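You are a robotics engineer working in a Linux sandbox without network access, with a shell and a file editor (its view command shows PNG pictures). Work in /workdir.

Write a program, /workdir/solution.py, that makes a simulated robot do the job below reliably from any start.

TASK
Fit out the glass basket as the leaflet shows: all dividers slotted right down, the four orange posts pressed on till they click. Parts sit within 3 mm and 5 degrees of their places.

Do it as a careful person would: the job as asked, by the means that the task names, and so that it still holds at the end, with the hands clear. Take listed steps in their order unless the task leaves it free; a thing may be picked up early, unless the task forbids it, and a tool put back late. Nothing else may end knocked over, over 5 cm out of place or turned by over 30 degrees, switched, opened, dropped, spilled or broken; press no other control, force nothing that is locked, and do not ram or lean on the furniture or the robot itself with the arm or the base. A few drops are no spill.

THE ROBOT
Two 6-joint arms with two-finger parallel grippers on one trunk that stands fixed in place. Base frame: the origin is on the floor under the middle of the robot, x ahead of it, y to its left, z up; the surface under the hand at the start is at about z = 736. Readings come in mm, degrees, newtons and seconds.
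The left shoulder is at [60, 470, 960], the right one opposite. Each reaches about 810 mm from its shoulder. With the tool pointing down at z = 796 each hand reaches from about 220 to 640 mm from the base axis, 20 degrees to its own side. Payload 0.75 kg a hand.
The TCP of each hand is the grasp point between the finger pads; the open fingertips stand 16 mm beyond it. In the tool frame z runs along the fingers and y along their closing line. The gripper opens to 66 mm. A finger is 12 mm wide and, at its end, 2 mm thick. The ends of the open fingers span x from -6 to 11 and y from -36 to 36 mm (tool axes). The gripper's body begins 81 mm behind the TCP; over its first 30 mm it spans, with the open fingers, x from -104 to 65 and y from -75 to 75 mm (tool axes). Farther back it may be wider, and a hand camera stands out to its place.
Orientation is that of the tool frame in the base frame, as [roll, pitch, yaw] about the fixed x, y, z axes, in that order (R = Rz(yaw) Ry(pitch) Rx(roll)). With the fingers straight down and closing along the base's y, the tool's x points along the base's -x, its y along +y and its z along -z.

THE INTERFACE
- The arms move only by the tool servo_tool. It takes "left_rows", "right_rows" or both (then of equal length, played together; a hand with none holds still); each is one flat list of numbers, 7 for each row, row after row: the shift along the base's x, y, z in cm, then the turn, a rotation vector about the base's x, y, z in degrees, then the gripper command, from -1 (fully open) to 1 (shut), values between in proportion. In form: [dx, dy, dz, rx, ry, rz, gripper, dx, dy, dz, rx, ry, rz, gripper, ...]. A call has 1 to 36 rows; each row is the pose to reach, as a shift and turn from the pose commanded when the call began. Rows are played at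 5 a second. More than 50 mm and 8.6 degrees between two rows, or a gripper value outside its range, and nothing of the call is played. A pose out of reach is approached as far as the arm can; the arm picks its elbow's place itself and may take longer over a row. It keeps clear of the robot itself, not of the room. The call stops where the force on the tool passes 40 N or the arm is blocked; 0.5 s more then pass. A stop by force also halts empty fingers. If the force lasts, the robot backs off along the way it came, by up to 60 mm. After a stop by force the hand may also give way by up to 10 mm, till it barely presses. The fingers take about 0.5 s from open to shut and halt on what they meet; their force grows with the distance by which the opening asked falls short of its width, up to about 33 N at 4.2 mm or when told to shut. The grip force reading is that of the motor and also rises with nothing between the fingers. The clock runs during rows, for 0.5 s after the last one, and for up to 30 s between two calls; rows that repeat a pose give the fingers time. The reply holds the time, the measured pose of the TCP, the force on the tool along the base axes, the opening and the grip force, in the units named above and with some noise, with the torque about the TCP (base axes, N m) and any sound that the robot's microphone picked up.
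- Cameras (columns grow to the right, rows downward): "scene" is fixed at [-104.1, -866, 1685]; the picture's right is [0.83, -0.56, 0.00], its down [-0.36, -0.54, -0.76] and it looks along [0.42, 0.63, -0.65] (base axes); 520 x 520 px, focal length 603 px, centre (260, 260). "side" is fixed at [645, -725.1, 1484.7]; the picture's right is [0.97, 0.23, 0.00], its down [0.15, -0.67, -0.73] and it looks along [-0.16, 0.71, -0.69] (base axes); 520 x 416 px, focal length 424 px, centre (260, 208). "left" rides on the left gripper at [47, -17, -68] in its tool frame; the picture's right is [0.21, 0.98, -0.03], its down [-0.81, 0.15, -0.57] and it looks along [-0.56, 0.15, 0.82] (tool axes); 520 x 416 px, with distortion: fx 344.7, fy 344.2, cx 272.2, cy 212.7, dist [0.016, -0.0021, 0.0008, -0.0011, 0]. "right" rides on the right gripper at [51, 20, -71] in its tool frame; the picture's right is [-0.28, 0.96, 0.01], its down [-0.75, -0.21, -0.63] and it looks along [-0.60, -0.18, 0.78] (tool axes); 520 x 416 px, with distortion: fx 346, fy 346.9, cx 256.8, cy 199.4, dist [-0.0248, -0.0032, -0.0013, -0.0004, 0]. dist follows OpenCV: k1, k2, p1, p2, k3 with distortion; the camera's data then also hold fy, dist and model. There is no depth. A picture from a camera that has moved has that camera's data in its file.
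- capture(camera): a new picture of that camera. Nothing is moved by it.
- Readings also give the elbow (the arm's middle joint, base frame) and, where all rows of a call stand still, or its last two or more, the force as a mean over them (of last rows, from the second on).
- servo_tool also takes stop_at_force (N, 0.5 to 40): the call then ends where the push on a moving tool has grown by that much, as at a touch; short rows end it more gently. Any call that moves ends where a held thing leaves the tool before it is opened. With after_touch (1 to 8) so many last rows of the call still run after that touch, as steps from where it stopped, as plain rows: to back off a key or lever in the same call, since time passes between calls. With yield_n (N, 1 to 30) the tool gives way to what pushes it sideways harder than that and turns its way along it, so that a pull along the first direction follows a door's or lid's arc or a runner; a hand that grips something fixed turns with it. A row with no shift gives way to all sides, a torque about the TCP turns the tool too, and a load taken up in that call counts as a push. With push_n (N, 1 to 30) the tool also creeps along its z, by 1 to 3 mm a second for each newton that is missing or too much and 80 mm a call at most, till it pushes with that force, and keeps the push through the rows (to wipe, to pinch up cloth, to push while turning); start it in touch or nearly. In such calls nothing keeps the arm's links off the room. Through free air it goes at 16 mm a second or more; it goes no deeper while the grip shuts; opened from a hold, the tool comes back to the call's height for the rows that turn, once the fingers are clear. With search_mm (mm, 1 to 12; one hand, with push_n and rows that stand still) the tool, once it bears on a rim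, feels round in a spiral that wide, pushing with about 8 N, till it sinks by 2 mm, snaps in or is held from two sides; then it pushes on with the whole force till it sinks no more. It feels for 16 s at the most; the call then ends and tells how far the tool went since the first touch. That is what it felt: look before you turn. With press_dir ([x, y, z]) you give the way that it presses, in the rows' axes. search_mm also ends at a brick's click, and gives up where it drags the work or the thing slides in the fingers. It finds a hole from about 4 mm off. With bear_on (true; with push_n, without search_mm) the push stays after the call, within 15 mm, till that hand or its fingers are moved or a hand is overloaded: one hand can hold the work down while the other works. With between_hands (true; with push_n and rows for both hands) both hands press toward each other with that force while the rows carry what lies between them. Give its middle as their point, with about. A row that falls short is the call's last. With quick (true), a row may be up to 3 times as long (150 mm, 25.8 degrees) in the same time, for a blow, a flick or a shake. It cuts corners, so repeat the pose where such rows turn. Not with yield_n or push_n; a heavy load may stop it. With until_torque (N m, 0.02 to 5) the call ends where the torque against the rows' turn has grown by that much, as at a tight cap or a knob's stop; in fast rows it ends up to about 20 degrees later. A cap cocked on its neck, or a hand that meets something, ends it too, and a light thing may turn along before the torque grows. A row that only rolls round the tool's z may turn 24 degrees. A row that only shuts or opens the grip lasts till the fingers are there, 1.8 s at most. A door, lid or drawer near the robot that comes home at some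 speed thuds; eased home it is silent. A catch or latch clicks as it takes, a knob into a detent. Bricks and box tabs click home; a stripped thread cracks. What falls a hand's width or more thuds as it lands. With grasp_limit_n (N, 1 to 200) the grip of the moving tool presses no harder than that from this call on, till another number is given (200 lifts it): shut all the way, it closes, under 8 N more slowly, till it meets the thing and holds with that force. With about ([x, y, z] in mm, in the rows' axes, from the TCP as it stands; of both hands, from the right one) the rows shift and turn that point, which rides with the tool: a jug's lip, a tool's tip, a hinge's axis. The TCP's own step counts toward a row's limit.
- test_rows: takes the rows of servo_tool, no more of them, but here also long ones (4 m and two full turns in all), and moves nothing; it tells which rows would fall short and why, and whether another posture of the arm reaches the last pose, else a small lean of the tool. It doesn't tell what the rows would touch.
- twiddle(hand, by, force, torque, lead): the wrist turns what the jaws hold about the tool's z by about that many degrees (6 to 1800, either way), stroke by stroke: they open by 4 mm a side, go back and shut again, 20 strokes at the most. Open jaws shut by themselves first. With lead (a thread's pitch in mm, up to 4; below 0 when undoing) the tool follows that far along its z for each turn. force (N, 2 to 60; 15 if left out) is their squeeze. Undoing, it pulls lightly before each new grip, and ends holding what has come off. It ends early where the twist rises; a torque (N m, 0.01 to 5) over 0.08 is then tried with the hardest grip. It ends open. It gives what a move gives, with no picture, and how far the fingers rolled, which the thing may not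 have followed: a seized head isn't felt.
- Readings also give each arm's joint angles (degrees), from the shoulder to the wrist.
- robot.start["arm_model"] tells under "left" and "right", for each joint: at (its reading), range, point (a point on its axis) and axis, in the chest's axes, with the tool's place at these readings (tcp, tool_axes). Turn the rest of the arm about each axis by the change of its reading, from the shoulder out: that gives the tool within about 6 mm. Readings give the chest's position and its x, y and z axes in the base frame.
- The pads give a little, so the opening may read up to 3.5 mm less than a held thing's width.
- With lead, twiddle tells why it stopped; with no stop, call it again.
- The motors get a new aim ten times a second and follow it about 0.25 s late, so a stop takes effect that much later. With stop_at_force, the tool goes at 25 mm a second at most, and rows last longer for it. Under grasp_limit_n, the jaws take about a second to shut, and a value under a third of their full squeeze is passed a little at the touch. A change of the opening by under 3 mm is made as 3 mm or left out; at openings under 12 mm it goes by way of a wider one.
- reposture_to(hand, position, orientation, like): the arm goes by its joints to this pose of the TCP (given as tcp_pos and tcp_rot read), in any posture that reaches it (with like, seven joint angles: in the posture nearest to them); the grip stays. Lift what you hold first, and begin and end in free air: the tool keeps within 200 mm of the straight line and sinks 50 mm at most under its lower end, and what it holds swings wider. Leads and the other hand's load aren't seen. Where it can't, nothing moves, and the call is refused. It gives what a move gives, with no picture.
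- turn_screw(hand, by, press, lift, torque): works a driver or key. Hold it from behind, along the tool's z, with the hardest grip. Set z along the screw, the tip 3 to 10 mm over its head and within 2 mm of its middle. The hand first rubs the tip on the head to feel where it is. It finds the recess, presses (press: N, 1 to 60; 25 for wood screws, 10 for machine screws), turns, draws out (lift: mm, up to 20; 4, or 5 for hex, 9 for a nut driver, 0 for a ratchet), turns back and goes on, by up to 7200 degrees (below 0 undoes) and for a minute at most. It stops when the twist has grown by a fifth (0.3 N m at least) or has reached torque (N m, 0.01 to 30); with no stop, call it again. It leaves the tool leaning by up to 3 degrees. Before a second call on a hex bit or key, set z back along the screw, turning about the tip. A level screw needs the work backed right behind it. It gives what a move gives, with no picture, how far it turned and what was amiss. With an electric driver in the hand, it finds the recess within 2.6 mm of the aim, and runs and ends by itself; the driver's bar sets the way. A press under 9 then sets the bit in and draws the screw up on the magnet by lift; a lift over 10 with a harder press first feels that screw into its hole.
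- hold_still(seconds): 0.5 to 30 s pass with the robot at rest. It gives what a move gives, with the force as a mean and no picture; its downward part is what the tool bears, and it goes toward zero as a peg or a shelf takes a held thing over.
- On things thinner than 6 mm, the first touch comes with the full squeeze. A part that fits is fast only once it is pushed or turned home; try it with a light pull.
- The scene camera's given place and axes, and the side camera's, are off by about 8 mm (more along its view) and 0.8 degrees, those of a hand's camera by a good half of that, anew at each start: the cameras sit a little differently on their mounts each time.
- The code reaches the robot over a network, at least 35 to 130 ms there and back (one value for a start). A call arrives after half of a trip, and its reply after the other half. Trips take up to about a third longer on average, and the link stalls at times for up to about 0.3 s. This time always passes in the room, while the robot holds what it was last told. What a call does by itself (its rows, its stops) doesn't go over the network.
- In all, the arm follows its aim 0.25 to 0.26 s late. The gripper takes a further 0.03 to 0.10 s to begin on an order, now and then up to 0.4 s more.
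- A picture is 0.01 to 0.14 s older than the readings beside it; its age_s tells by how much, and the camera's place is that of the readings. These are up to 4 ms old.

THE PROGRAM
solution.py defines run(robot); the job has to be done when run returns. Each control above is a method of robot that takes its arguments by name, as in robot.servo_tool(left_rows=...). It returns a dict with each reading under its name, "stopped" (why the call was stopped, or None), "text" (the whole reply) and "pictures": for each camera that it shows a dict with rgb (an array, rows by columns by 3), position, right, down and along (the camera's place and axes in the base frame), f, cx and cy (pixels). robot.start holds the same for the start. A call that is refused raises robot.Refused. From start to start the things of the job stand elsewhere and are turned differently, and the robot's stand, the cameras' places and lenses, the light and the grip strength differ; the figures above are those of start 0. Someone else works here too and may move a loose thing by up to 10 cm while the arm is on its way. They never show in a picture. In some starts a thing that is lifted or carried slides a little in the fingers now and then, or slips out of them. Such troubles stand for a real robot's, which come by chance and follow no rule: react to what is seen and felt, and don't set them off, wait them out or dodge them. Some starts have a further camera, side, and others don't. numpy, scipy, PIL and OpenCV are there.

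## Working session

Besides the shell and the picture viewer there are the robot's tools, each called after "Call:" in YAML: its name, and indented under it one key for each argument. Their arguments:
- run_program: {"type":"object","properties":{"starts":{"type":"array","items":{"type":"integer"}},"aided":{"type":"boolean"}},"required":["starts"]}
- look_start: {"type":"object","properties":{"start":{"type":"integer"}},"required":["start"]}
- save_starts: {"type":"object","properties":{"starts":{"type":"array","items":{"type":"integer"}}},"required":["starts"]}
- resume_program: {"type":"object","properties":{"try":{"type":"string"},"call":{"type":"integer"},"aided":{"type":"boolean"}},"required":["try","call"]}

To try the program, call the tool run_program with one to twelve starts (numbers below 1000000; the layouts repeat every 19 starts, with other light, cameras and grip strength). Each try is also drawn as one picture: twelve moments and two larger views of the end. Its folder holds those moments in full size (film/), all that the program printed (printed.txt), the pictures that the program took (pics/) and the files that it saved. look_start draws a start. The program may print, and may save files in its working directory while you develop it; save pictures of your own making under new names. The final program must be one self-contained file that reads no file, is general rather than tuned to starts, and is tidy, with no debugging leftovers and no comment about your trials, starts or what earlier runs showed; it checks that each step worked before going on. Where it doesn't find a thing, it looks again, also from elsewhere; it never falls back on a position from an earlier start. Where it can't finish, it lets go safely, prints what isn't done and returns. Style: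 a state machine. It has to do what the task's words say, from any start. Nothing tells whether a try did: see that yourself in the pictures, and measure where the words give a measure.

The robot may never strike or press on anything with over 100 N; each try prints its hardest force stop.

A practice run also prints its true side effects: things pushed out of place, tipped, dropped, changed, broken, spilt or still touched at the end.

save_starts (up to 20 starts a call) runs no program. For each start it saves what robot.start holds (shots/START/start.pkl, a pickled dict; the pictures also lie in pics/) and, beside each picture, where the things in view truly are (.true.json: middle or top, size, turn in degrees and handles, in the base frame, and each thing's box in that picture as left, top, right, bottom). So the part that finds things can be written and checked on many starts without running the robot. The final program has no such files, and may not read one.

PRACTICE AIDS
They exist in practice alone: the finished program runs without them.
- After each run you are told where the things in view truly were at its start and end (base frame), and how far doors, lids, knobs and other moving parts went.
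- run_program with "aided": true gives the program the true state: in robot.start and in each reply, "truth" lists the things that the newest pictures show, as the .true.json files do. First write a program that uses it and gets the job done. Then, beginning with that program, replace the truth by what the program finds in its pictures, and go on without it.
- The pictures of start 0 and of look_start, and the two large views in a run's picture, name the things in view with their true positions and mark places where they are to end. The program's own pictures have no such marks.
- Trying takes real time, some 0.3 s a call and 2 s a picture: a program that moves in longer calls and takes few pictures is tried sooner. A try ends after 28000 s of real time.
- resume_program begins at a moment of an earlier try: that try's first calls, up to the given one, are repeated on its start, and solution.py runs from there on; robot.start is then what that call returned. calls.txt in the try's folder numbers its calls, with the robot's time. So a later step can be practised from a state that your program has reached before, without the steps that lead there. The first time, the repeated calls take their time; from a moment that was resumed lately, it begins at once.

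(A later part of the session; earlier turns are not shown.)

```bash
cd /workdir && sed -n 315,360p src/f_job.py; cat src/d_parts.py
```

```text
    def approach(self):
        """The strain and the tool's pose with which the part in the hand is put in its seat."""
        arm, part = self.holder, self.holder.load
        return easiest(arm, part, self.seat, inverse(part.in_hand))

    def place_for_basket(self, lacks):
        """Where to draw the basket, as little as will do, so that lacks(its pose) is least."""
        pulls = range(0, 101, 10)
        _, pull = cheapest((lacks(self.home @ shift(-pull * X)), pull) for pull in pulls)
        return self.home @ shift(-(pull + min(pull, 15)) * X)

    def step_done(self):
        step = self.steps.pop(0)
        self.basket.contents.append((step.seat, step.part.boxes))
        self.troubles = 0
        for arm in self.arms:
            arm.heard = ""
        return self.choosing

    def after_trouble(self):
        self.troubles += 1
        if self.troubles < PATIENCE:
            return self.recovering
        return self.finishing if self.troubles < PATIENCE + 3 else None

    # ---- states ----

    def calibrating(self):
        """Find the basket, and learn from its grid where each arm truly is."""
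        left, right = self.arms
        sights, misses = [], []
        self.park(left)
        for arm, views in ((left, CALIBRATION_VIEWS[:-1]), (right, CALIBRATION_VIEWS),
                           (left, CALIBRATION_VIEWS[-1:])):
            self.park(arm.other)
            mirror = np.array([1, arm.side, 1])
            for eye, target, spin in views:
                middle = self.pose[:3, 3] if sights else WORK + 2 * self.aside
                arm.swing(arm.viewpoint(middle + mirror * eye, middle + mirror * target,
                                        spin * arm.side))
                found = self.sight(arm, bool(sights))
                if found:
                    sights.append(found[0])
                    self.pose, scale, misses = calibrate(self.arms, sights, found[1],
                                                         self.basket.scale)
# --------------------------------------------------------------------------
# The parts
# --------------------------------------------------------------------------

LENGTH, HEIGHT, THICK = 338.0, 61.0, 4.0
RADIUS, SHOULDER, NUB, TALL = 11.0, 36.0, 6.5, 48.5
TRAY_FLOOR, DIVIDER_SEAT, POST_SEAT = 4.0, 8.3, 72.3
UPRIGHT = (1e-3, 1e-3, 1e-3, 20, 20, 0.3)


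class Grip:
    """A way to hold a part: the tool's pose in its frame, and the opening before and after."""

    def __init__(self, cost, pose, opening, width):
        self.cost, self.pose, self.opening, self.width = cost, pose, opening, width


def misplacement(part, pose, seat):
    """How far each corner of a part's foot is from its place, in the seat's axes."""
    foot = part.corners[part.corners[:, 2] == part.corners[:, 2].min()]
    return min((carried(inverse(seat) @ pose @ spin, foot) - foot for spin in turn(Z, part.spins)),
               key=norm)


@functools.cache
def face_grips(scale):
    """By a divider's faces, from above, where the fingers end in the middle of a cell."""
    return [Grip(cost + abs(lean - 15) / 100,
                 hand_pose([lean / 10 - offset * scale, 0, abs(lean) / 7 - depth], 0, lean),
                 14, THICK * scale)
            for offset, depth, cost in ((68, 18, 0), (68, 11, 0.2), (135, 17, 0.5), (135, 11, 0.7))
            for lean in range(-10, 36, 5)]


@functools.cache
def width_grips(scale):
    """Across a divider's width, with the fingertips just past the far face or level with it."""
    face = shift(-HEIGHT / 2 * scale * Z) @ turn(X, 90)
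    return [Grip(1 + (offset + abs(lean)) / 100 - depth / 10,
                 face @ turn(Z, yaw) @ hand_pose([-offset * scale, 0, -depth], 0, lean)
                 @ shift([-3, 0, -16]), WIDE, HEIGHT * scale)
            for yaw, offset, depth, lean
            in itertools.product((0, 180), (0, 68), (2, 7), (-15, 0, 15, 30))]


@functools.cache
def post_grips(scale, leans=range(0, 51, 5), outward=4):
    """Across a post, so far out from the TCP."""
    return [Grip(abs(lean - 25) / 100, hand_pose(24 * scale * Z, 0, lean) @ shift([-4, 0, -outward]),
                 38, 2 * RADIUS * scale) for lean in leans]


def slanting_grips(scale):
    """Those that can both take up a lying post and set it on its peg."""
    return post_grips(scale, (-56, -49, -42, 50, 57, 64), 9)


class Divider:
    """A divider's shape; its origin is the middle of its top edge, x runs along it."""

    spins, sink, fallen = np.array([0, 180]), 0, False

    def __init__(self, colour, scale):
        self.colour, self.scale, self.pose, self.in_hand = colour, scale, None, None
        self.puts = face_grips(scale)
        self.picks = self.puts + width_grips(scale) if self.fallen else self.puts
        self.entry = (RIM - DIVIDER_SEAT) * scale
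        sides = (1, -1)
        along = np.arange(-164.0, 165, 4)
        outer = ([[[x, 0, 0], Z] for x in along]
                 + [[[x, 0, -HEIGHT], -Z] for x in along if np.abs(x - SLOTS).min() > 8]
                 + [[[k * LENGTH / 2, 0, -z], k * X] for k in sides for z in range(4, 58, 3)])
        inner = ([[[x + 2.5 * k, 0, -z], -k * X] for x in SLOTS for k in sides
                  for z in range(34, 53, 3)]
                 + [sample for x in range(-136, 137, 68) for z in (12, 22) for k in sides
                    for sample in ([[x + 17 * k, 0, -z], -k * X],
                                   [[x - 7, 0, 2.2 * k - z], -k * Z],
                                   [[x + 7, 0, 2.2 * k - z], -k * Z])])
        self.outer, self.inner = np.array(outer, float), np.array(inner, float)
        for outline in (self.outer, self.inner):
            if colour == "grey":
                outline[:, :, 2] = [-HEIGHT, 0] - outline[:, :, 2]
            outline[:, 0] *= scale
        self.size = np.array([LENGTH, THICK, HEIGHT]) * scale
        self.boxes = np.array([[[-0.5, -0.7, -1.02], [0.5, 0.7, 0.02]]]) * self.size
        self.corners = np.array([[x, 0, z] for z in (-1, 0) for x in (-0.5, 0.5)]) * self.size
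        self.top = np.array([[point + k * self.size[1] / 2 * Y, X, -k * Y, NONE]
                             for k in sides for point, normal in self.outer if normal[2] > 0])

    def face(self, eye):
        """The edges of the outline, the slots and the windows, as they show from eye."""
        front = np.sign(eye[1]) * self.size[1] / 2 * Y
        edges = [[point + front, np.cross(normal, Y), NONE, NONE]
                 for point, normal in [*self.outer, *self.inner] if (eye - point) @ normal <= 0]
        for point, normal in self.outer:
            steepness = (eye - point) @ normal / norm(eye - point)
            if steepness > 0.4 and normal[2] > 0:
                edges.append([point + front, X, Z - front, NONE])
            elif steepness > 0:
                edges.append([point - front, np.cross(normal, Y), NONE, NONE])
        return np.array(edges)

    def views(self, pictures, pose, solids=()):
        """For each picture the top's edges if it looks down on them, else the face's."""
        views = []
        for picture in pictures:
            eye = carried(inverse(pose), picture.eye)
            edges = self.top if abs(eye[1]) < 0.6 * eye[2] else self.face(eye)
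            views.append((picture, edges[picture.shows(carried(pose, edges[:, 0]), solids)]))
        return views

    def centred(self, pictures, pose, reach):
        """The pose slid lengthwise to where the top's colour breaks off at ends and slots."""
        along = np.arange(-190 - reach, 191 + reach, 1.0)
        points = carried(pose, np.outer(along, X))
        top = np.abs(along) < self.size[0] / 2
        if self.colour == "grey":
            top &= np.abs(along[:, None] / self.scale - SLOTS).min(1) > 6
        pattern = np.diff(top.astype(float))[reach:-reach]
        breaks = np.zeros(len(along) - 1)
        for picture in pictures:
            seen, shades = picture.shows(points), np.log(picture.colours(points) + 25)
            if (seen & top).sum() > 40:
                unlike = np.tanh(norm(shades - np.median(shades[seen & top], 0), axis=1) / 0.5)
                breaks -= np.diff(unlike) * (seen[1:] & seen[:-1])
        fit = np.correlate(gaussian_filter1d(breaks, 2), pattern)
        return pose @ shift((fit.argmax() - reach) * X) if fit.max() > 0.03 else pose

    def followed(self, picture):
        """Its pose if it still stands where it stood, else None."""
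        (_, edges), = self.views([picture], self.pose)
        near = norm(carried(self.pose, edges[:, 0]) - picture.eye, axis=1) < 230
        views = [(picture, edges[near])]
        pose = max((self.pose @ shift(y * Y) for y in np.arange(-6, 6, 0.4)),
                   key=lambda option: agreement(option, views, 1.5))
        pose = fitted(pose, views, (3, 2), (1e-3, 1e-3, 3, 1e-3, 10, 0.1))
        slid = norm(self.centred([picture], pose, 25)[:3, 3] - pose[:3, 3])
        note('divider followed', agreement(pose, views), difference(pose, self.pose), round(slid))
        return pose if slid < 15 and agreement(pose, views) > 0.4 else None

    def in_fingers(self, own, other, tool, solids):
        """Its pose, from the holding hand's picture and one of its face; or None."""
        expected = tool @ self.in_hand

        def rated(guess):
            pose = guess
            for spans in ((4, 3), (2, 1.5)):
                face = self.face(carried(inverse(pose), other.eye))
                face = face[other.shows(carried(pose, face[:, 0]), solids)]
                points = carried(pose, self.top[:, 0])
                top = unsigned(self.top[own.shows(points) & (norm(points - own.eye, axis=1) > 45)])
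                pose = fitted(pose, [(other, face), (own, top)], spans,
                              (0.15, 3, 0.15, 5, 0.3, 5), guess)
            upright = np.abs(face[:, 1, 2]) > 0.5
            return min(agreement(pose, [(other, face[some])]) for some in (upright, ~upright)), pose

        finds = [rated(expected)]
        if finds[0][0] < 0.55:
            flat = turn(X, 90)
            pivot = shift(carried(inverse(self.in_hand), NONE) * [1, 0, 1]) @ flat
            plane, angles = expected @ pivot, np.arange(-60, 60, 0.6)
            edges = self.face(carried(inverse(expected), other.eye))[::2]
            edges[:, 0] -= pivot[:3, 3]
            scores = other.matches(plane, edges @ flat[:3, :3], 25, angles, 1.5)
            finds += [rated(match @ inverse(pivot)) for match
                      in itertools.islice(best_matches(scores, plane, angles, 1.5), 4)]
        score, pose = max(finds, key=lambda find: find[0])
        note('in fingers', score, len(finds), difference(inverse(expected) @ pose, np.eye(4)))
        return pose if score > 0.3 else None

    def at_seat(self, pictures, seat, solids):
        """Its pose if its top edge shows in this seat, right down or not; else None."""
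        top = unsigned(self.top)
        views = [(picture, top[picture.shows(carried(seat, top[:, 0] + 2 * Z), solids)])
                 for picture in pictures]
        for lifts in ([0], np.arange(0, 66, 3)):
            guesses = (raised(seat, (one + other) / 2) @ turn(Y, heading([LENGTH, one - other]))
                       for one in lifts for other in lifts)
            pose = fitted(max(guesses, key=lambda guess: agreement(guess, views)), views,
                          (3, 2, 1.5), (1e-3, 1, 0.1, 1e-3, 0.3, 3))
            note('seated', agreement(pose, views), carried(inverse(seat) @ pose, self.corners[2:])[:, 2].max(), [len(e) for _, e in views])
            keep('seated', pose=pose, colour=self.colour)
            if agreement(pose, views) > 0.55:
                return pose
        return None


def standing_dividers(pictures, table, scale):
    """The dividers that stand in a tray near table's origin, roughly along its x."""
    plain = Divider("blue", scale)
    plane, angles = table @ shift((TRAY_FLOOR + HEIGHT) * scale * Z), np.arange(-42, 42, 0.6)
    scores = sum(picture.matches(plane, plain.top[::2], 200, angles, 1.5) for picture in pictures)
    found, tried = [], []

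    def gaps(pose, other):
        return np.abs(carried(inverse(other) @ pose, plain.top[:, 0] * X)[:, 1])

    for pose in best_matches(scores, plane, angles, 1.5):
        if (len(tried) > 16 or any(gaps(pose, other.pose).min() < 5 for other in found)
                or any(gaps(pose, other).max() < 5 for other in tried)):
            continue
        tried.append(pose)
        views = plain.views(pictures, pose)
        tops = [picture.colours(carried(pose, edges[:, 0] * X)) for picture, edges in views
                if len(edges) > 20]
        if len(tops) < 2:
            continue
        red, _, blue = np.median(np.concatenate(tops), 0)
        part = Divider("blue" if blue > 1.5 * red else "grey", scale)
        pose = fitted(pose, views, (2, 1.5), (1e-3, 0.1, 3, 1e-3, 5, 0.3))
        part.pose = part.centred(pictures, pose, 45)
        score = agreement(part.pose, part.views(pictures, part.pose))
        if score > 0.3: note('divider', part.colour, round(blue / red, 2), part.pose[:3, 3], heading(pose[:3, 0]), score)
        if score > 0.5:
            found.append(part)
    return found


class FallenDivider(Divider):
    """A divider that lies or leans anyhow; it may be taken across its width, too."""

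    fallen = True

    def depth(self, z):
        """The depth under the top of what is z from the edge without slots."""
        return (z if self.colour == "blue" else HEIGHT - z) * self.scale

    def refined(self, pictures, pose, solids=(), spread=(10, 10, 10, 20, 20, 20)):
        """How well its face's edges and colour fit the pictures near a pose, and where."""
        faces = [self.face(carried(inverse(pose), picture.eye)) for picture in pictures]
        views = [(picture, face[picture.shows(carried(pose, face[:, 0]), solids)])
                 for picture, face in zip(pictures, faces)]
        pose = fitted(pose, views, (6, 4, 3, 2, 1.5), spread)
        edges = min(agreement(pose, [(picture, face[np.abs(face[:, 1, k]) > 0.5])
                                     for picture, face in views]) for k in (0, 2))
        spots = carried(pose, [[(cell + x) * self.scale, 0, -self.depth(z)] for z in (5, 33, 42, 51)
                               for cell in range(-136, 137, 68) for x in (-20, -7, 7, 20)])
        plain = []
        for picture in pictures:
            colours = picture.colours(spots)[picture.shows(spots, solids)] + 5
            if len(colours):
                even = np.abs(np.log(colours / np.median(colours, 0))).max(1) < 0.25
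                plain += list(even & ((colours[:, 2] > 1.5 * colours[:, 0]) == (self.colour == "blue")))
        return edges * sum(plain) / (len(plain) + 10), pose

    def sightings(self, pictures, table, solids):
        """Scores and poses, from each stroke as long as a window or the edge between two slots."""
        cell = np.array([[point, np.cross(normal, Y), NONE, NONE]
                         for point, normal in [*self.outer[::2], *self.inner] if abs(point[0]) < 40])
        for ends, (length, z) in itertools.product(strokes(pictures), ((33, 24.2), (56, HEIGHT))):
            way, middle = ends[1] - ends[0], ends.mean(0)
            if (abs(norm(way) / self.scale - length) > 5 or abs(way[2]) > 0.35 * length
                    or not 0 < middle[2] - table[2, 3] < 130 or clearance([middle], solids) < 2):
                continue
            line = shift(middle) @ turn(Z, heading(way)) @ turn(Y, heading([norm(way[:2]), -way[2]]))
            views = [(picture, cell) for picture in pictures if picture.shows(ends, solids).all()]
            if len(views) > 1:
                pose = max(line @ turn(X, np.arange(0, 360, 6)) @ shift(self.depth(z) * Z),
                           key=lambda option: agreement(option, views, 2))
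                pose = fitted(pose, views, (4, 3, 2))
                if agreement(pose, views, 1.5) > 0.55:
                    for x in range(-136, 137, 68):
                        yield self.refined(pictures, pose @ shift(x * self.scale * X), solids)

    def followed(self, picture):
        score, pose = self.refined([picture], self.pose, spread=(0.1, 0.1, 0.1, 1, 1, 1))
        note('fallen followed', score, difference(pose, self.pose))
        return pose if score > 0.3 else None


class Post:
    """A post's shape; its origin is the middle of its foot, z runs up along it."""

    colour = "orange"
    spins, sink, fallen = np.arange(0, 360, 15), 50, False

    def __init__(self, scale):
        self.scale, self.pose, self.in_hand = scale, None, None
        self.picks = slanting_grips(scale) if self.fallen else post_grips(scale)
        self.puts = post_grips(scale) + slanting_grips(scale)
        self.entry = (PEG_TOP - POST_SEAT) * scale
        self.boxes = np.array([[[-12, -12, 0], [12, 12, TALL]]]) * scale
        self.corners = four_ways([[RADIUS, 0, 0], [NUB, 0, TALL]]) * scale

    def outline(self, eye):
        """The edges of its silhouette from eye."""
        eye = eye / self.scale
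        edges = []
        for radius, low, high in ((RADIUS, 0, SHOULDER), (NUB, SHOULDER, TALL - 1)):
            graze = np.degrees(np.arccos(radius / max(norm(eye[:2]), radius)))
            for out in turn(Z, heading(eye) + np.array([graze, -graze]))[:, :3, 0]:
                edges += [[radius * out + z * Z, Z, -out, NONE]
                          for z in np.arange(low + 2, high - 1, 2) if graze > 60]
            for out in turn(Z, np.arange(0, 360, 120 / radius))[:, :3, 0]:
                for z, end in ((low, -Z), (high, Z)):
                    way = eye - radius * out - z * Z
                    if (way @ out > 0) != (way @ end > 0):
                        edges.append([eye - way, np.cross(Z, out), -out - end, NONE])
        edges = np.array(edges)
        rays = eye - edges[:, 0]
        lines = edges[:, 0] + np.arange(-50, 50)[:, None, None] * rays / norm(eye)
        width = np.where(lines[..., 2] < SHOULDER, RADIUS, NUB) - 0.3
        inside = (norm(lines[..., :2], axis=2) < width) & (abs(lines[..., 2] - 24) < 24)
        return scaled_edges(edges[~inside.any(0)], self.scale)

    def views(self, pictures, pose, solids=()):
        outlines = [self.outline(carried(inverse(pose), picture.eye)) for picture in pictures]
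        return [(picture.orange, edges[picture.shows(carried(pose, edges[:, 0]), solids)])
                for picture, edges in zip(pictures, outlines)]

    def refined(self, pictures, guess, spread, solids=()):
        """The pose near guess that fits best, and how well it fits each picture."""
        pose = guess
        for spans in ((14, 10), (7, 5), (3,)):
            pose = fitted(pose, self.views(pictures, pose, solids), spans, spread, guess)
        tinted = self.views(pictures, pose, solids)
        plain = [(picture, unsigned(edges)) for picture, (_, edges) in zip(pictures, tinted)]
        pose = fitted(pose, plain, (3, 2, 1.5), spread, guess)
        return pose, [(picture.steps(pose, edges, 2.5) > 12).sum() / (len(edges) + 3)
                      for picture, edges in tinted]

    def followed(self, picture):
        """Its pose if it still stands where it stood, else None."""
        toward = turn(Z, heading(carried(inverse(self.pose), picture.eye)))
        pose, (score,) = self.refined([picture], self.pose @ toward,
                                      (1e-3, 1e-3, 1e-3, 0.1, 10, 0.1))
        note('post followed', score, difference(pose @ toward.T, self.pose))
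        return pose @ toward.T if score > 0.6 else None

    def in_fingers(self, own, other, tool, solids):
        """Its pose, from the holding hand's picture and the other hand's; or None."""
        across = turn(Z, heading(self.in_hand[1, :3]) - 90)
        guess = tool @ self.in_hand @ across
        pose, scores = self.refined([own, other], guess, (0.2, 1.5, 1e-3, 3, 0.5, 3), solids)
        note('in fingers', min(scores), 1, difference(inverse(guess) @ pose, np.eye(4)))
        return pose @ across.T if scores[0] > 0.5 else None

    def at_seat(self, pictures, seat, solids):
        """Its pose if it shows on this seat's peg, right down or not; else None."""
        pose, scores = self.refined(pictures, seat, (1e-3, 1e-3, 1e-3, 1, 1, 3), solids)
        note('seated', max(scores), pose[2, 3] - seat[2, 3], np.array(scores), (pose - seat)[:2, 3])
        keep('seated', pose=pose, colour=self.colour)
        return pose if max(scores) > 0.7 and norm(pose[:2, 3] - seat[:2, 3]) < 4 else None


def orange_spots(picture, height):
    """The points at a height under which the picture has an orange patch of a post's size."""
    red, green, _ = np.moveaxis(picture.rgb, 2, 0)
    mask = (picture.orange.gray > 38) & (green < 0.72 * red) & (green > 0.25 * red)
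    _, _, sizes, middles = cv2.connectedComponentsWithStats(mask.astype(np.uint8))
    for area, middle in zip(sizes[1:, cv2.CC_STAT_AREA], middles[1:]):
        ray = picture.ray(middle)
        depth = (height - picture.eye[2]) / ray[2]
        if 0 < depth < 700 and 200 < area * depth ** 2 / picture.focal.prod() < 1600:
            yield picture.eye + depth * ray


def standing_posts(pictures, table, scale):
    """The posts that stand on the table or in a tray."""
    found = []
    for picture in pictures:
        for spot in orange_spots(picture, table[2, 3] + 27):
            if all(norm(spot[:2] - other.pose[:2, 3]) > 20 for other in found):
                part = Post(scale)
                part.pose, scores = part.refined(pictures, shift(spot - 23 * Z), UPRIGHT)
                if sorted(scores)[-2] > 0.6: note('post', part.pose[:3, 3] - table[2, 3] * Z, np.array(scores))
                if sorted(scores)[-2] > 0.8:
                    found.append(part)
    return found


class FallenPost(Post):
    """A post that lies on its side, its x pointing down."""

    spins, sink, fallen = np.array([0, 180]), 0, True

    def sightings(self, pictures, table, solids):
        """Scores and poses, from each orange patch that is not one of the solids."""
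        for picture, yaw in itertools.product(pictures, range(0, 360, 45)):
            for spot in orange_spots(picture, table[2, 3] + 15):
                if picture.shows(spot[None], solids)[0]:
                    guess = shift(spot) @ turn(Z, yaw) @ turn(Y, 90) @ shift(-21 * Z)
                    pose, scores = self.refined(pictures, guess, (40, 2, 1e-3, 5, 20, 20), solids)
                    yield np.mean(sorted(scores)[-2:]) ** 3, pose

    def followed(self, picture):
        pose, (score,) = self.refined([picture], self.pose, (5, 1e-3, 1e-3, 0.1, 10, 1))
        note('fallen followed', score, difference(pose, self.pose))
        return pose if score > 0.6 else None


def fallen_part(like, scans, table, solids):
    """The fallen part of this kind that one of the scans shows best; or None."""
    part = FallenPost(like.scale) if isinstance(like, Post) else FallenDivider(like.colour, like.scale)
    finds = [find for pictures in scans for find in part.sightings(pictures, table, solids)]
    score, part.pose = max(finds, key=lambda find: find[0], default=(0, None))
    if score: note('fallen', score, carried(part.pose, part.corners).mean(0) - table[2, 3] * Z, part.pose[2, :3], heading(part.pose[:3, 2]))
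    keep('fallen', pose=part.pose, colour=part.colour)
    return part if score > 0.55 else None
```

```bash
cd /workdir && cat src/e_arm.py dev/drop2.py dev/rec.py mk.sh
```

```text
# --------------------------------------------------------------------------
# An arm: its true pose from its readings, and moves that allow for friction
# --------------------------------------------------------------------------

WIDE = 66.0
SAG = np.array([0, 0.21, 0.11, 0.6, 0.6, 0])                # degrees for each N m of own weight
GIVE = np.array([0.2, 0.27, 0.19, 0.6, 0.42, 0.6])           # degrees for each N m of load
PLAY = np.array([0.13, 0.58, 0.42, 0.12, 0.17, 0.18])       # half the dead band of friction
PLAY_BY_LOAD = np.array([0, 0.085, 0, 0, 0, 0])
SIGHT_HOLE = np.array([20, 0, 16])      # the camera aims through this point of the tool's frame
HAND = np.array([[0, 0, -25, 45], [-10, 35, -100, 58], [-10, -35, -100, 58], [-85, 0, -117, 38],
                 [0, 0, -160, 50]])
BODY = np.array([[[-65, -75, -200], [50, 75, -65]], [[-115, -30, -150], [0, 30, -90]]])
OUTPOSTS = np.array([[x, k * y, z] for k in (1, -1)
                     for x, y, z in ((15, 75, -75), (-15, 75, -75), (-110, 25, -100))])
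TRUNK_EDGE = np.array([165, 833])       # x and z of the front edge of the robot's own platform


def finger_boxes(opening):
    """The fingers, as slices that thicken from the tips, and their knuckles."""
    finger = np.array([[[-4 - 0.36 * back, 0, 8 - back],
                        [10 + 0.17 * back, 5 + 0.4 * back, 16 - back]]
                       for back in range(0, 80, 8)] + [[[10, 0, -62], [32, 34, -38]]])
    finger += opening / 2 * Y + [[-1], [1]]
    return np.concatenate([finger, finger * [1, -1, 1]])


@functools.cache
def hand_points(opening):
    """Points all over the fingers and the gripper's body, in the tool's frame."""
    boxes = np.r_[finger_boxes(opening), BODY]
    shares = np.array(list(itertools.product((0.1, 0.5, 0.9), (0.1, 0.5, 0.9), (0.9,))))
    return (boxes[:, :1] + shares * (boxes[:, 1:] - boxes[:, :1])).reshape(-1, 3)


def hand_balls(tool):
    return np.c_[carried(tool, HAND[:, :3]), HAND[:, 3]]


def gap(balls, others):
    return (norm(balls[:, None, :3] - others[:, :3], axis=2) - balls[:, 3:] - others[:, 3]).min()


class Arm:
    def __init__(self, robot, name):
        self.robot, self.name = robot, name
        self.chain = Chain(robot.start["arm_model"][name], robot.start["chest position"])
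        self.side = np.sign(self.chain.shoulder[1])
        self.read(robot.start)
        self.preview = Picture(robot.start["pictures"][name])
        self.mount = inverse(self.chain.forward(self.joints)) @ self.preview.pose
        self.base, self.offsets, self.camera = np.eye(4), np.zeros(6), self.mount
        self.slack, self.trim = np.zeros(6), np.zeros(6)
        self.aim = self.resting
        self.asked, self.adrift = WIDE, False       # adrift: the aim is known only roughly
        self.load, self.other, self.heard = None, None, ""
        self.balance = np.ones(3)

    def read(self, reply):
        tool = shift(reply[self.name + "_tcp_pos"])
        angles = reply[self.name + "_tcp_rot"]
        tool[:3, :3] = Rotation.from_euler("xyz", angles, degrees=True).as_matrix()
        self.joints = self.chain.backward(tool)
        self.opening = reply[self.name + "_opening"]

    @property
    def tool(self):
        return self.tool_at(self.joints)

    @property
    def holds(self):
        return self.asked == 0 and self.opening > 1.2

    @property
    def resting(self):
        """The aim that keeps the arm where it is."""
        return self.chain.forward(self.order(self.joints, 0))

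    def tool_at(self, joints):
        return self.base @ self.chain.forward(joints + self.offsets)

    def joints_for(self, tool):
        return self.chain.backward(inverse(self.base) @ tool) - self.offsets

    def strain(self, tool, sink=0):
        """0 for an easy pose; over 1 near a joint's end, a straight arm or wrist, or the trunk.

        sink: how far below the pose the hand will be aimed, to press.
        """
        wrist = self.chain.wrist(inverse(self.base) @ tool)
        q = self.joints_for(tool)
        room = (carried(tool, OUTPOSTS)[:, ::2] - TRUNK_EDGE - [0, sink]).max(1).min()
        return max(0, (norm(wrist) - 530) / 60, (260 - norm(wrist[:2])) / 110, (q[1] - 65) / 12,
                   (32 - q[4]) / 17, (q[4] - 105) / 15, (max(abs(q[[3, 5]])) - 135) / 30,
                   (55 - room) / 50)

    def play(self, joints):
        return PLAY + PLAY_BY_LOAD * np.abs(self.chain.loads(joints))

    def order(self, joints, slack):
        """The joints to command so that the arm comes to rest at these."""
        return joints - SAG * self.chain.loads(joints) + slack * self.play(joints) + self.trim

    def send(self, aims):
        """Play commanded poses."""
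        grip = 1 - 2 * self.asked / WIDE
        dense = []
        for before, aim in zip([self.aim, *aims], aims):
            change = difference(aim, before)
            count = int(max(norm(change[:3]) / 8, norm(change[3:]) / 48)) + 1
            dense += [nudged(before, change * (k + 1) / count) for k in range(count)]
        for first in range(0, len(dense), 36):
            part = dense[first:first + 36]
            change = difference(np.array(part), self.aim)
            rows = np.c_[change[:, 3:] / 10, change[:, :3], np.full(len(part), grip)]
            reply = self.robot.servo_tool(**{self.name + "_rows": rows.ravel().tolist()})
            self.read(reply)
            self.aim = part[-1]
            self.heard += reply.get("heard", "")
            short = re.search(r"out of reach.*?row (\d+)", reply["text"])
            if reply["stopped"] or short:
                self.aim = self.resting if reply["stopped"] else part[int(short[1]) - 1]
                self.adrift = True
                raise Trouble(reply["stopped"] or f"the {self.name} arm fell short")

    def follow(self, path, free=True):
        """Move through joint positions; in free air, learn from where the arm ends."""
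        start, slack, aims = self.joints, self.slack, []
        for before, joints in zip([start, *path], path):
            slack = np.clip(slack + (joints - before) / 0.06, -1, 1)
            aims.append(self.chain.forward(self.order(joints, slack)))
        self.send(aims)
        if free and self.adrift:
            self.aim, self.adrift = self.chain.forward(self.order(self.joints, slack)), False
        play = self.play(self.joints)
        lag = wrapped(self.chain.backward(self.aim) - self.order(self.joints, 0))
        sliding = slack * (self.joints - start) > 0.15
        self.slack = np.where(sliding, slack, np.clip(lag / play, -1, 1))
        if free:
            self.trim = self.trim + 0.75 * (lag - self.slack * play)

    def slide(self, target, step, free=True):
        """Move the tool in a straight line, by about step mm a row."""
        start = self.tool
        change = difference(target, start)
        count = int(max(norm(change[:3]) / 5, norm(change[3:]) / step)) + 1
        self.follow([self.joints_for(nudged(start, change * (k + 1) / count))
                     for k in range(count)], free)

    def lowest(self, tool):
        points = [[0, 0, 16], [65, 0, -81], *OUTPOSTS]
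        if self.load is not None:
            points += list(carried(self.load.in_hand, self.load.corners))
        return carried(tool, points)[:, 2].min()

    def swing(self, target):
        """Move joint by joint, sinking no lower on the way than at the lower end."""
        start, end = self.joints, self.joints_for(target)
        floor = min(self.lowest(self.tool), self.lowest(target))
        change = difference(target, self.tool)
        count = int(max(norm(change[:3]) / 5.5, norm(change[3:]) / 28,
                        np.abs(end - start).max() / 7)) + 2
        path = []
        for t in np.arange(1, count + 1) / count:
            tool = self.tool_at(start + (end - start) * (t - 0.08 * np.sin(2 * np.pi * t)))
            path.append(self.joints_for(shift(max(0, floor - self.lowest(tool)) * Z) @ tool))
        self.follow(path + [end])

    def settle(self, target, within=1.0, height=2.5, lever=100.0, tries=8):
        """Correct the pose in small steps; lever is the mm that a radian of error counts."""
        weights = np.r_[np.full(3, np.radians(lever)), 1, 1, within / height]
        for _ in range(tries):
            miss = difference(target, self.tool) * weights
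            if norm(miss) < within:
                return True
            rates = self.chain.jacobian(self.joints + self.offsets) * weights[:, None]
            damping = np.diag([0.3, 6, 0.3, 0.1, 0.1, 0.1])
            self.follow([self.joints + np.linalg.solve(rates.T @ rates + damping, rates.T @ miss)])
        return norm(difference(target, self.tool) * weights) < within

    def press(self, force):
        """Bear down on what the hand touches with up to this force, and ease off again."""
        bends = -force * GIVE * np.degrees(self.chain.jacobian(self.joints)[5]) / 1000
        shares = np.r_[np.linspace(0.1, 1, 10), 1, 1]
        self.send(list(self.chain.forward(self.chain.backward(self.aim) + np.outer(shares, bends))))
        note('press', force, last(self.name + '_force'))
        self.ease_off()

    def ease_off(self):
        change = difference(self.resting, self.aim)
        self.slack = np.zeros(6)
        self.send([nudged(self.aim, share * change) for share in (0.4, 0.7, 1)])

    def set_fingers(self, opening, rows=3):
        self.asked = opening
        self.send([self.aim] * rows)

    def looking(self, eye, target, spin=0, yaw=None):
        """The tool's pose at which the camera looks from eye at target, past the fingers."""
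        def aimed(way):
            x, y, z = way
            return turn(X, heading([z, -y])) @ turn(Y, heading([np.hypot(y, z), x]))

        start = hand_pose(eye, heading(target - eye) if yaw is None else yaw)
        return (start @ aimed((target - eye) @ start[:3, :3]) @ turn(Z, spin)
                @ aimed(SIGHT_HOLE - self.camera[:3, 3]).T @ shift(-self.camera[:3, 3]))

    def would_see(self, tool, points):
        """The share of the points that the camera would show with the tool at this pose."""
        self.preview.pose = tool @ self.camera
        self.preview.blockers = [(tool, finger_boxes(WIDE)), *self.other.solids()]
        return self.preview.shows(points).mean()

    def viewpoint(self, eye, target, spin=0, yaw=None):
        """As looking, from as near to eye as the arm gets with ease."""
        home = self.chain.shoulder + [260, -160 * self.side, 200]
        options = [self.looking(eye + part * (home - eye), target, spin, yaw)
                   for part in np.linspace(0, 1, 21)]
        return min(options, key=lambda tool: max(self.strain(tool), 0.85))

    def balls(self, tool):
        """Balls (middle and radius) that cover the hand and the forearm."""
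        links = self.chain.links(self.chain.backward(tool))
        forearm = np.linspace(links[2][:3, 3], links[4][:3, 3], 5)
        return np.r_[hand_balls(tool), np.c_[forearm, np.full(5, 50)]]

    def solids(self):
        return [(self.tool, np.r_[finger_boxes(self.opening), BODY])]

    def photograph(self):
        picture = Picture(self.robot.capture(camera=self.name)["pictures"][self.name], self.balance)
        picture.joints = self.joints = self.chain.backward(picture.pose @ inverse(self.mount))
        picture.pose = self.tool @ self.camera
        picture.blockers = [(self.tool, finger_boxes(self.opening)), *self.other.solids()]
        keep('shot', pose=picture.pose, tool=self.tool, opening=self.opening, blockers=picture.blockers, other=self.other.tool, balance=self.balance)
        return picture


def calibrate(arms, sights, basket, scale):
    """Fit each arm's joint offsets, foot and camera mount to its sights of the basket.

    A sight is (arm, joints, the camera's pose in the basket's frame at scale 1).
    Gives the basket's pose, the kit's scale and each sight's miss in mm.
    """
    spread = np.r_[0.5, 0.5, 0.5, 6, 6, 6, 1, 0.5, 0.5, 2.5, 2.5, 2.5, 0.3, 0.3, 0.3, 3, 3, 6]
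    groups = [[k for k, sight in enumerate(sights) if sight[0] is arm] for arm in arms]
    joints, cameras = (np.array([sight[k] for sight in sights]) for k in (1, 2))

    def adopt(values):
        for arm, own in zip(arms, values[5:].reshape(len(arms), -1) * spread):
            arm.base = nudged(shift(arm.chain.shoulder), own[:6]) @ shift(-arm.chain.shoulder)
            arm.offsets = own[6:12]
            arm.camera = arm.mount @ nudged(np.eye(4), own[12:])
        return (nudged(levelled(basket), np.r_[0, 0, values[:4] * [10, 50, 50, 50]]),
                scale * (1 + 0.05 * values[4]))

    def misses(values):
        pose, size = adopt(values)
        seen = cameras.copy()
        seen[:, :3, 3] *= size
        result = np.zeros((len(sights), 6))
        for arm, group in zip(arms, groups):
            if group:
                result[group] = difference(arm.tool_at(joints[group]) @ arm.camera,
                                           pose @ seen[group])
        return result * [6, 6, 6, 1, 1, 1]

    def errors(values):
        miss = misses(values) / 0.35
        return np.r_[(miss / (1 + (miss ** 2).sum(1, keepdims=True) / 25) ** 0.35).ravel(), values]

    values = least_squares(errors, np.zeros(5 + len(arms) * len(spread)), max_nfev=40).x
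    return *adopt(values), norm(misses(values), axis=1)



# ---- development: drop parts on purpose and let the job recover; skip a step that fails ----
_rng=np.random.default_rng()
_send=Arm.send;_J={};_SHARE=0.6
print=lambda *a:0
def _dropping(self,aims):
    J=_J.get('j')
    if self.load is not None and self.asked==0 and _J.get('left') is not None:
        if _J['left']>0: _J['left']-=1
        else:
            _J['left']=None;n=max(1,int(round(len(aims)*_J['share'])))
            _send(self,aims[:n]);self.asked=min(66,self.opening+10);_send(self,[self.aim]*3)
            _send(self,[raised(self.aim,15),raised(self.aim,30)]);self.asked=0;_send(self,[self.aim]*3)
            note('DROPPED',self.load.colour,(self.tool@self.load.in_hand)[:3,3]-(30+J.pose[2,3])*Z)
            raise Trouble('on purpose')
    _send(self,aims)
Arm.send=_dropping
_picking=Job.picking
def picking(self):
    _J['j']=self;_J['left']=None
    if _J.get('step') is not self.steps[0] and not any(p.fallen for p in self.parts) and not self.missing and _rng.random()<_SHARE:
        _J['left'],_J['share']=(1,_rng.uniform(.1,1)) if _rng.random()<.8 else (2,_rng.uniform(.2,1))
    _J['step']=self.steps[0]
    return _picking(self)
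Job.picking=picking
_after=Job.after_trouble
def after_trouble(self):
    if self.troubles>=4 and not self.holder and self.steps:
        note('SKIP',self.steps.pop(0).name);self.troubles=0
    return _after(self)
Job.after_trouble=after_trouble


# ---- development recorder ----
import pickle as _pk, time as _time, traceback as _tb
np.set_printoptions(precision=2,suppress=True,linewidth=220)
_NOTES=[];_LOG=[]
def note(*a):
    _NOTES.append(f'[{len(_LOG)}] '+' '.join(f'{x:.2f}' if isinstance(x,float) else str(x) for x in a))
_KEPT=[]
def keep(tag,**kw): _KEPT.append((len(_LOG),tag,kw))
class _Rec:
    def __init__(s,r): s.r=r;s.start=r.start;s.Refused=r.Refused;s.truth=r.start.get('truth')
    def __getattr__(s,name):
        def f(**kw):
            o=getattr(s.r,name)(**kw);d=dict(o);s.truth=o.get('truth')
            d['pictures']={c:dict(p,rgb=cv2.imencode('.png',p['rgb'])[1]) for c,p in o.get('pictures',{}).items()}
            _LOG.append((name,kw,d))
            odd={k:v for k,v in o.items() if v and not any(k.endswith(x) for x in('angles','text','elbow','taken','torque','_rot','force','_pos','position','z of','pictures','time_s','axes','opening','truth'))}
            if odd: note('REPLY',odd)
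            return o
        return f
_run=run
def run(robot):
    t=_time.time()
    try: _run(_Rec(robot))
    except BaseException:
        note(_tb.format_exc());print(_tb.format_exc()[-200:])
    finally:
        note('real',_time.time()-t,'cpu',_time.process_time())
        open('notes.txt','w').write('\n'.join(_NOTES)+'\n')
        _pk.dump((robot.start,_LOG,_KEPT),open('log.pkl','wb'))
def last(key): return _LOG[-1][2].get(key)
cd /workdir; cat src/*.py $1 dev/rec.py > solution.py && python3 -m py_compile solution.py
```

```bash
cd /workdir && sed -i "s/'opening','truth'))/'opening','truth','so far'))/" dev/rec.py && for s in 7 14 12 16; do echo "=== $s"; grep -v "REPLY" runs/017_start$s/notes.txt | grep -E "DROPPED|fallen|TROUBLE|SKIP|meet|shut|====|found" | sed 's/(the readings are.*//; s/stopped in row/stop r/; s/the force on the tool passed its limit at//' | grep -v "on purpose" | cut -c1-130 > /tmp/n$s.txt; wc -l /tmp/n$s.txt; done; sed -n '/\[363\]/,$p' /tmp/n7.txt | head -40
```

```text
=== 7
72 /tmp/n7.txt
=== 14
102 /tmp/n14.txt
=== 12
78 /tmp/n12.txt
=== 16
60 /tmp/n16.txt
[363] DROPPED blue [ 459.86 -224.02  202.47]
[402] found ['orange', 'orange', 'blue', 'orange', 'orange']
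[402] fallen 0.83 [ 460.01 -264.76   23.68] [ 0.03 -0.93  0.36] -76.89
[402] ==== blue divider 3 from the front
[409] shut 3.40 [ 0.1  -0.05 -0.02  0.13  0.71 -0.38]
[426] ==== blue divider 4 from the front
[430] fallen followed 0.30 [-0.06 -0.   -0.01  0.48 -0.63 -1.51]
[436] TROUBLE picking stop r 1 (right hand):  44 N 
[475] found ['orange', 'orange', 'grey', 'orange', 'orange']
[475] fallen 0.73 [ 471.74 -230.12   18.94] [0.   0.89 0.47] -86.90
[475] ==== blue divider 4 from the front
[478] fallen followed 0.25 [-0.1  -0.01  0.   -0.2   0.48  0.58]
[478] TROUBLE picking the part is no longer where it was 
[517] found ['orange', 'orange', 'orange', 'orange']
[517] fallen 0.75 [ 471.83 -229.81   19.91] [ 0.   -0.87  0.49] -86.79
[517] ==== blue divider 4 from the front
[520] fallen followed 0.25 [-0.08  0.08 -0.05 -0.29  1.17  1.41]
[534] TROUBLE picking stop r 1 (right hand):  57 N 
[574] found ['orange', 'orange', 'orange', 'orange']
[574] fallen 0.77 [ 477.23 -203.37   18.5 ] [-0.    0.87  0.49] -85.87
[574] ==== blue divider 4 from the front
[577] fallen followed 0.39 [-0.1   0.07 -0.04 -0.23  1.61  2.36]
[591] shut 3.10 [ 0.87 -0.88 -1.49  9.24 -6.64 10.52]
[593] meet [400.     0.   973.64] 0.65 [129.98  -0.   -12.71] -30.00 35.27 0 0
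[603] shut 3.40 [-0.24 -0.06 -0.06  0.05 -0.53  0.1 ]
[623] ==== far left post
[633] shut 20.40 [ 0.37  0.12  0.24 -0.99  0.18 -0.93]
[638] DROPPED orange [590.09 357.43  86.77]
[678] found ['orange', 'orange', 'orange', 'orange']
[678] ==== far left post
[687] shut 20.60 [ 0.23  0.11  0.19  0.05  0.15 -1.32]
[709] ==== far right post
[719] shut 20.40 [ 0.07 -0.07  0.1  -0.63  0.26 -0.01]
[739] ==== near left post
[748] shut 21.10 [ 0.02  0.2   0.49 -0.5   0.19 -1.49]
[753] DROPPED orange [332.82 354.74 123.93]
[793] found ['orange', 'orange']
[793] ==== near left post
[803] shut 20.90 [-0.2  -0.28 -0.3   0.08 -0.66  0.59]
[825] ==== near right post
```

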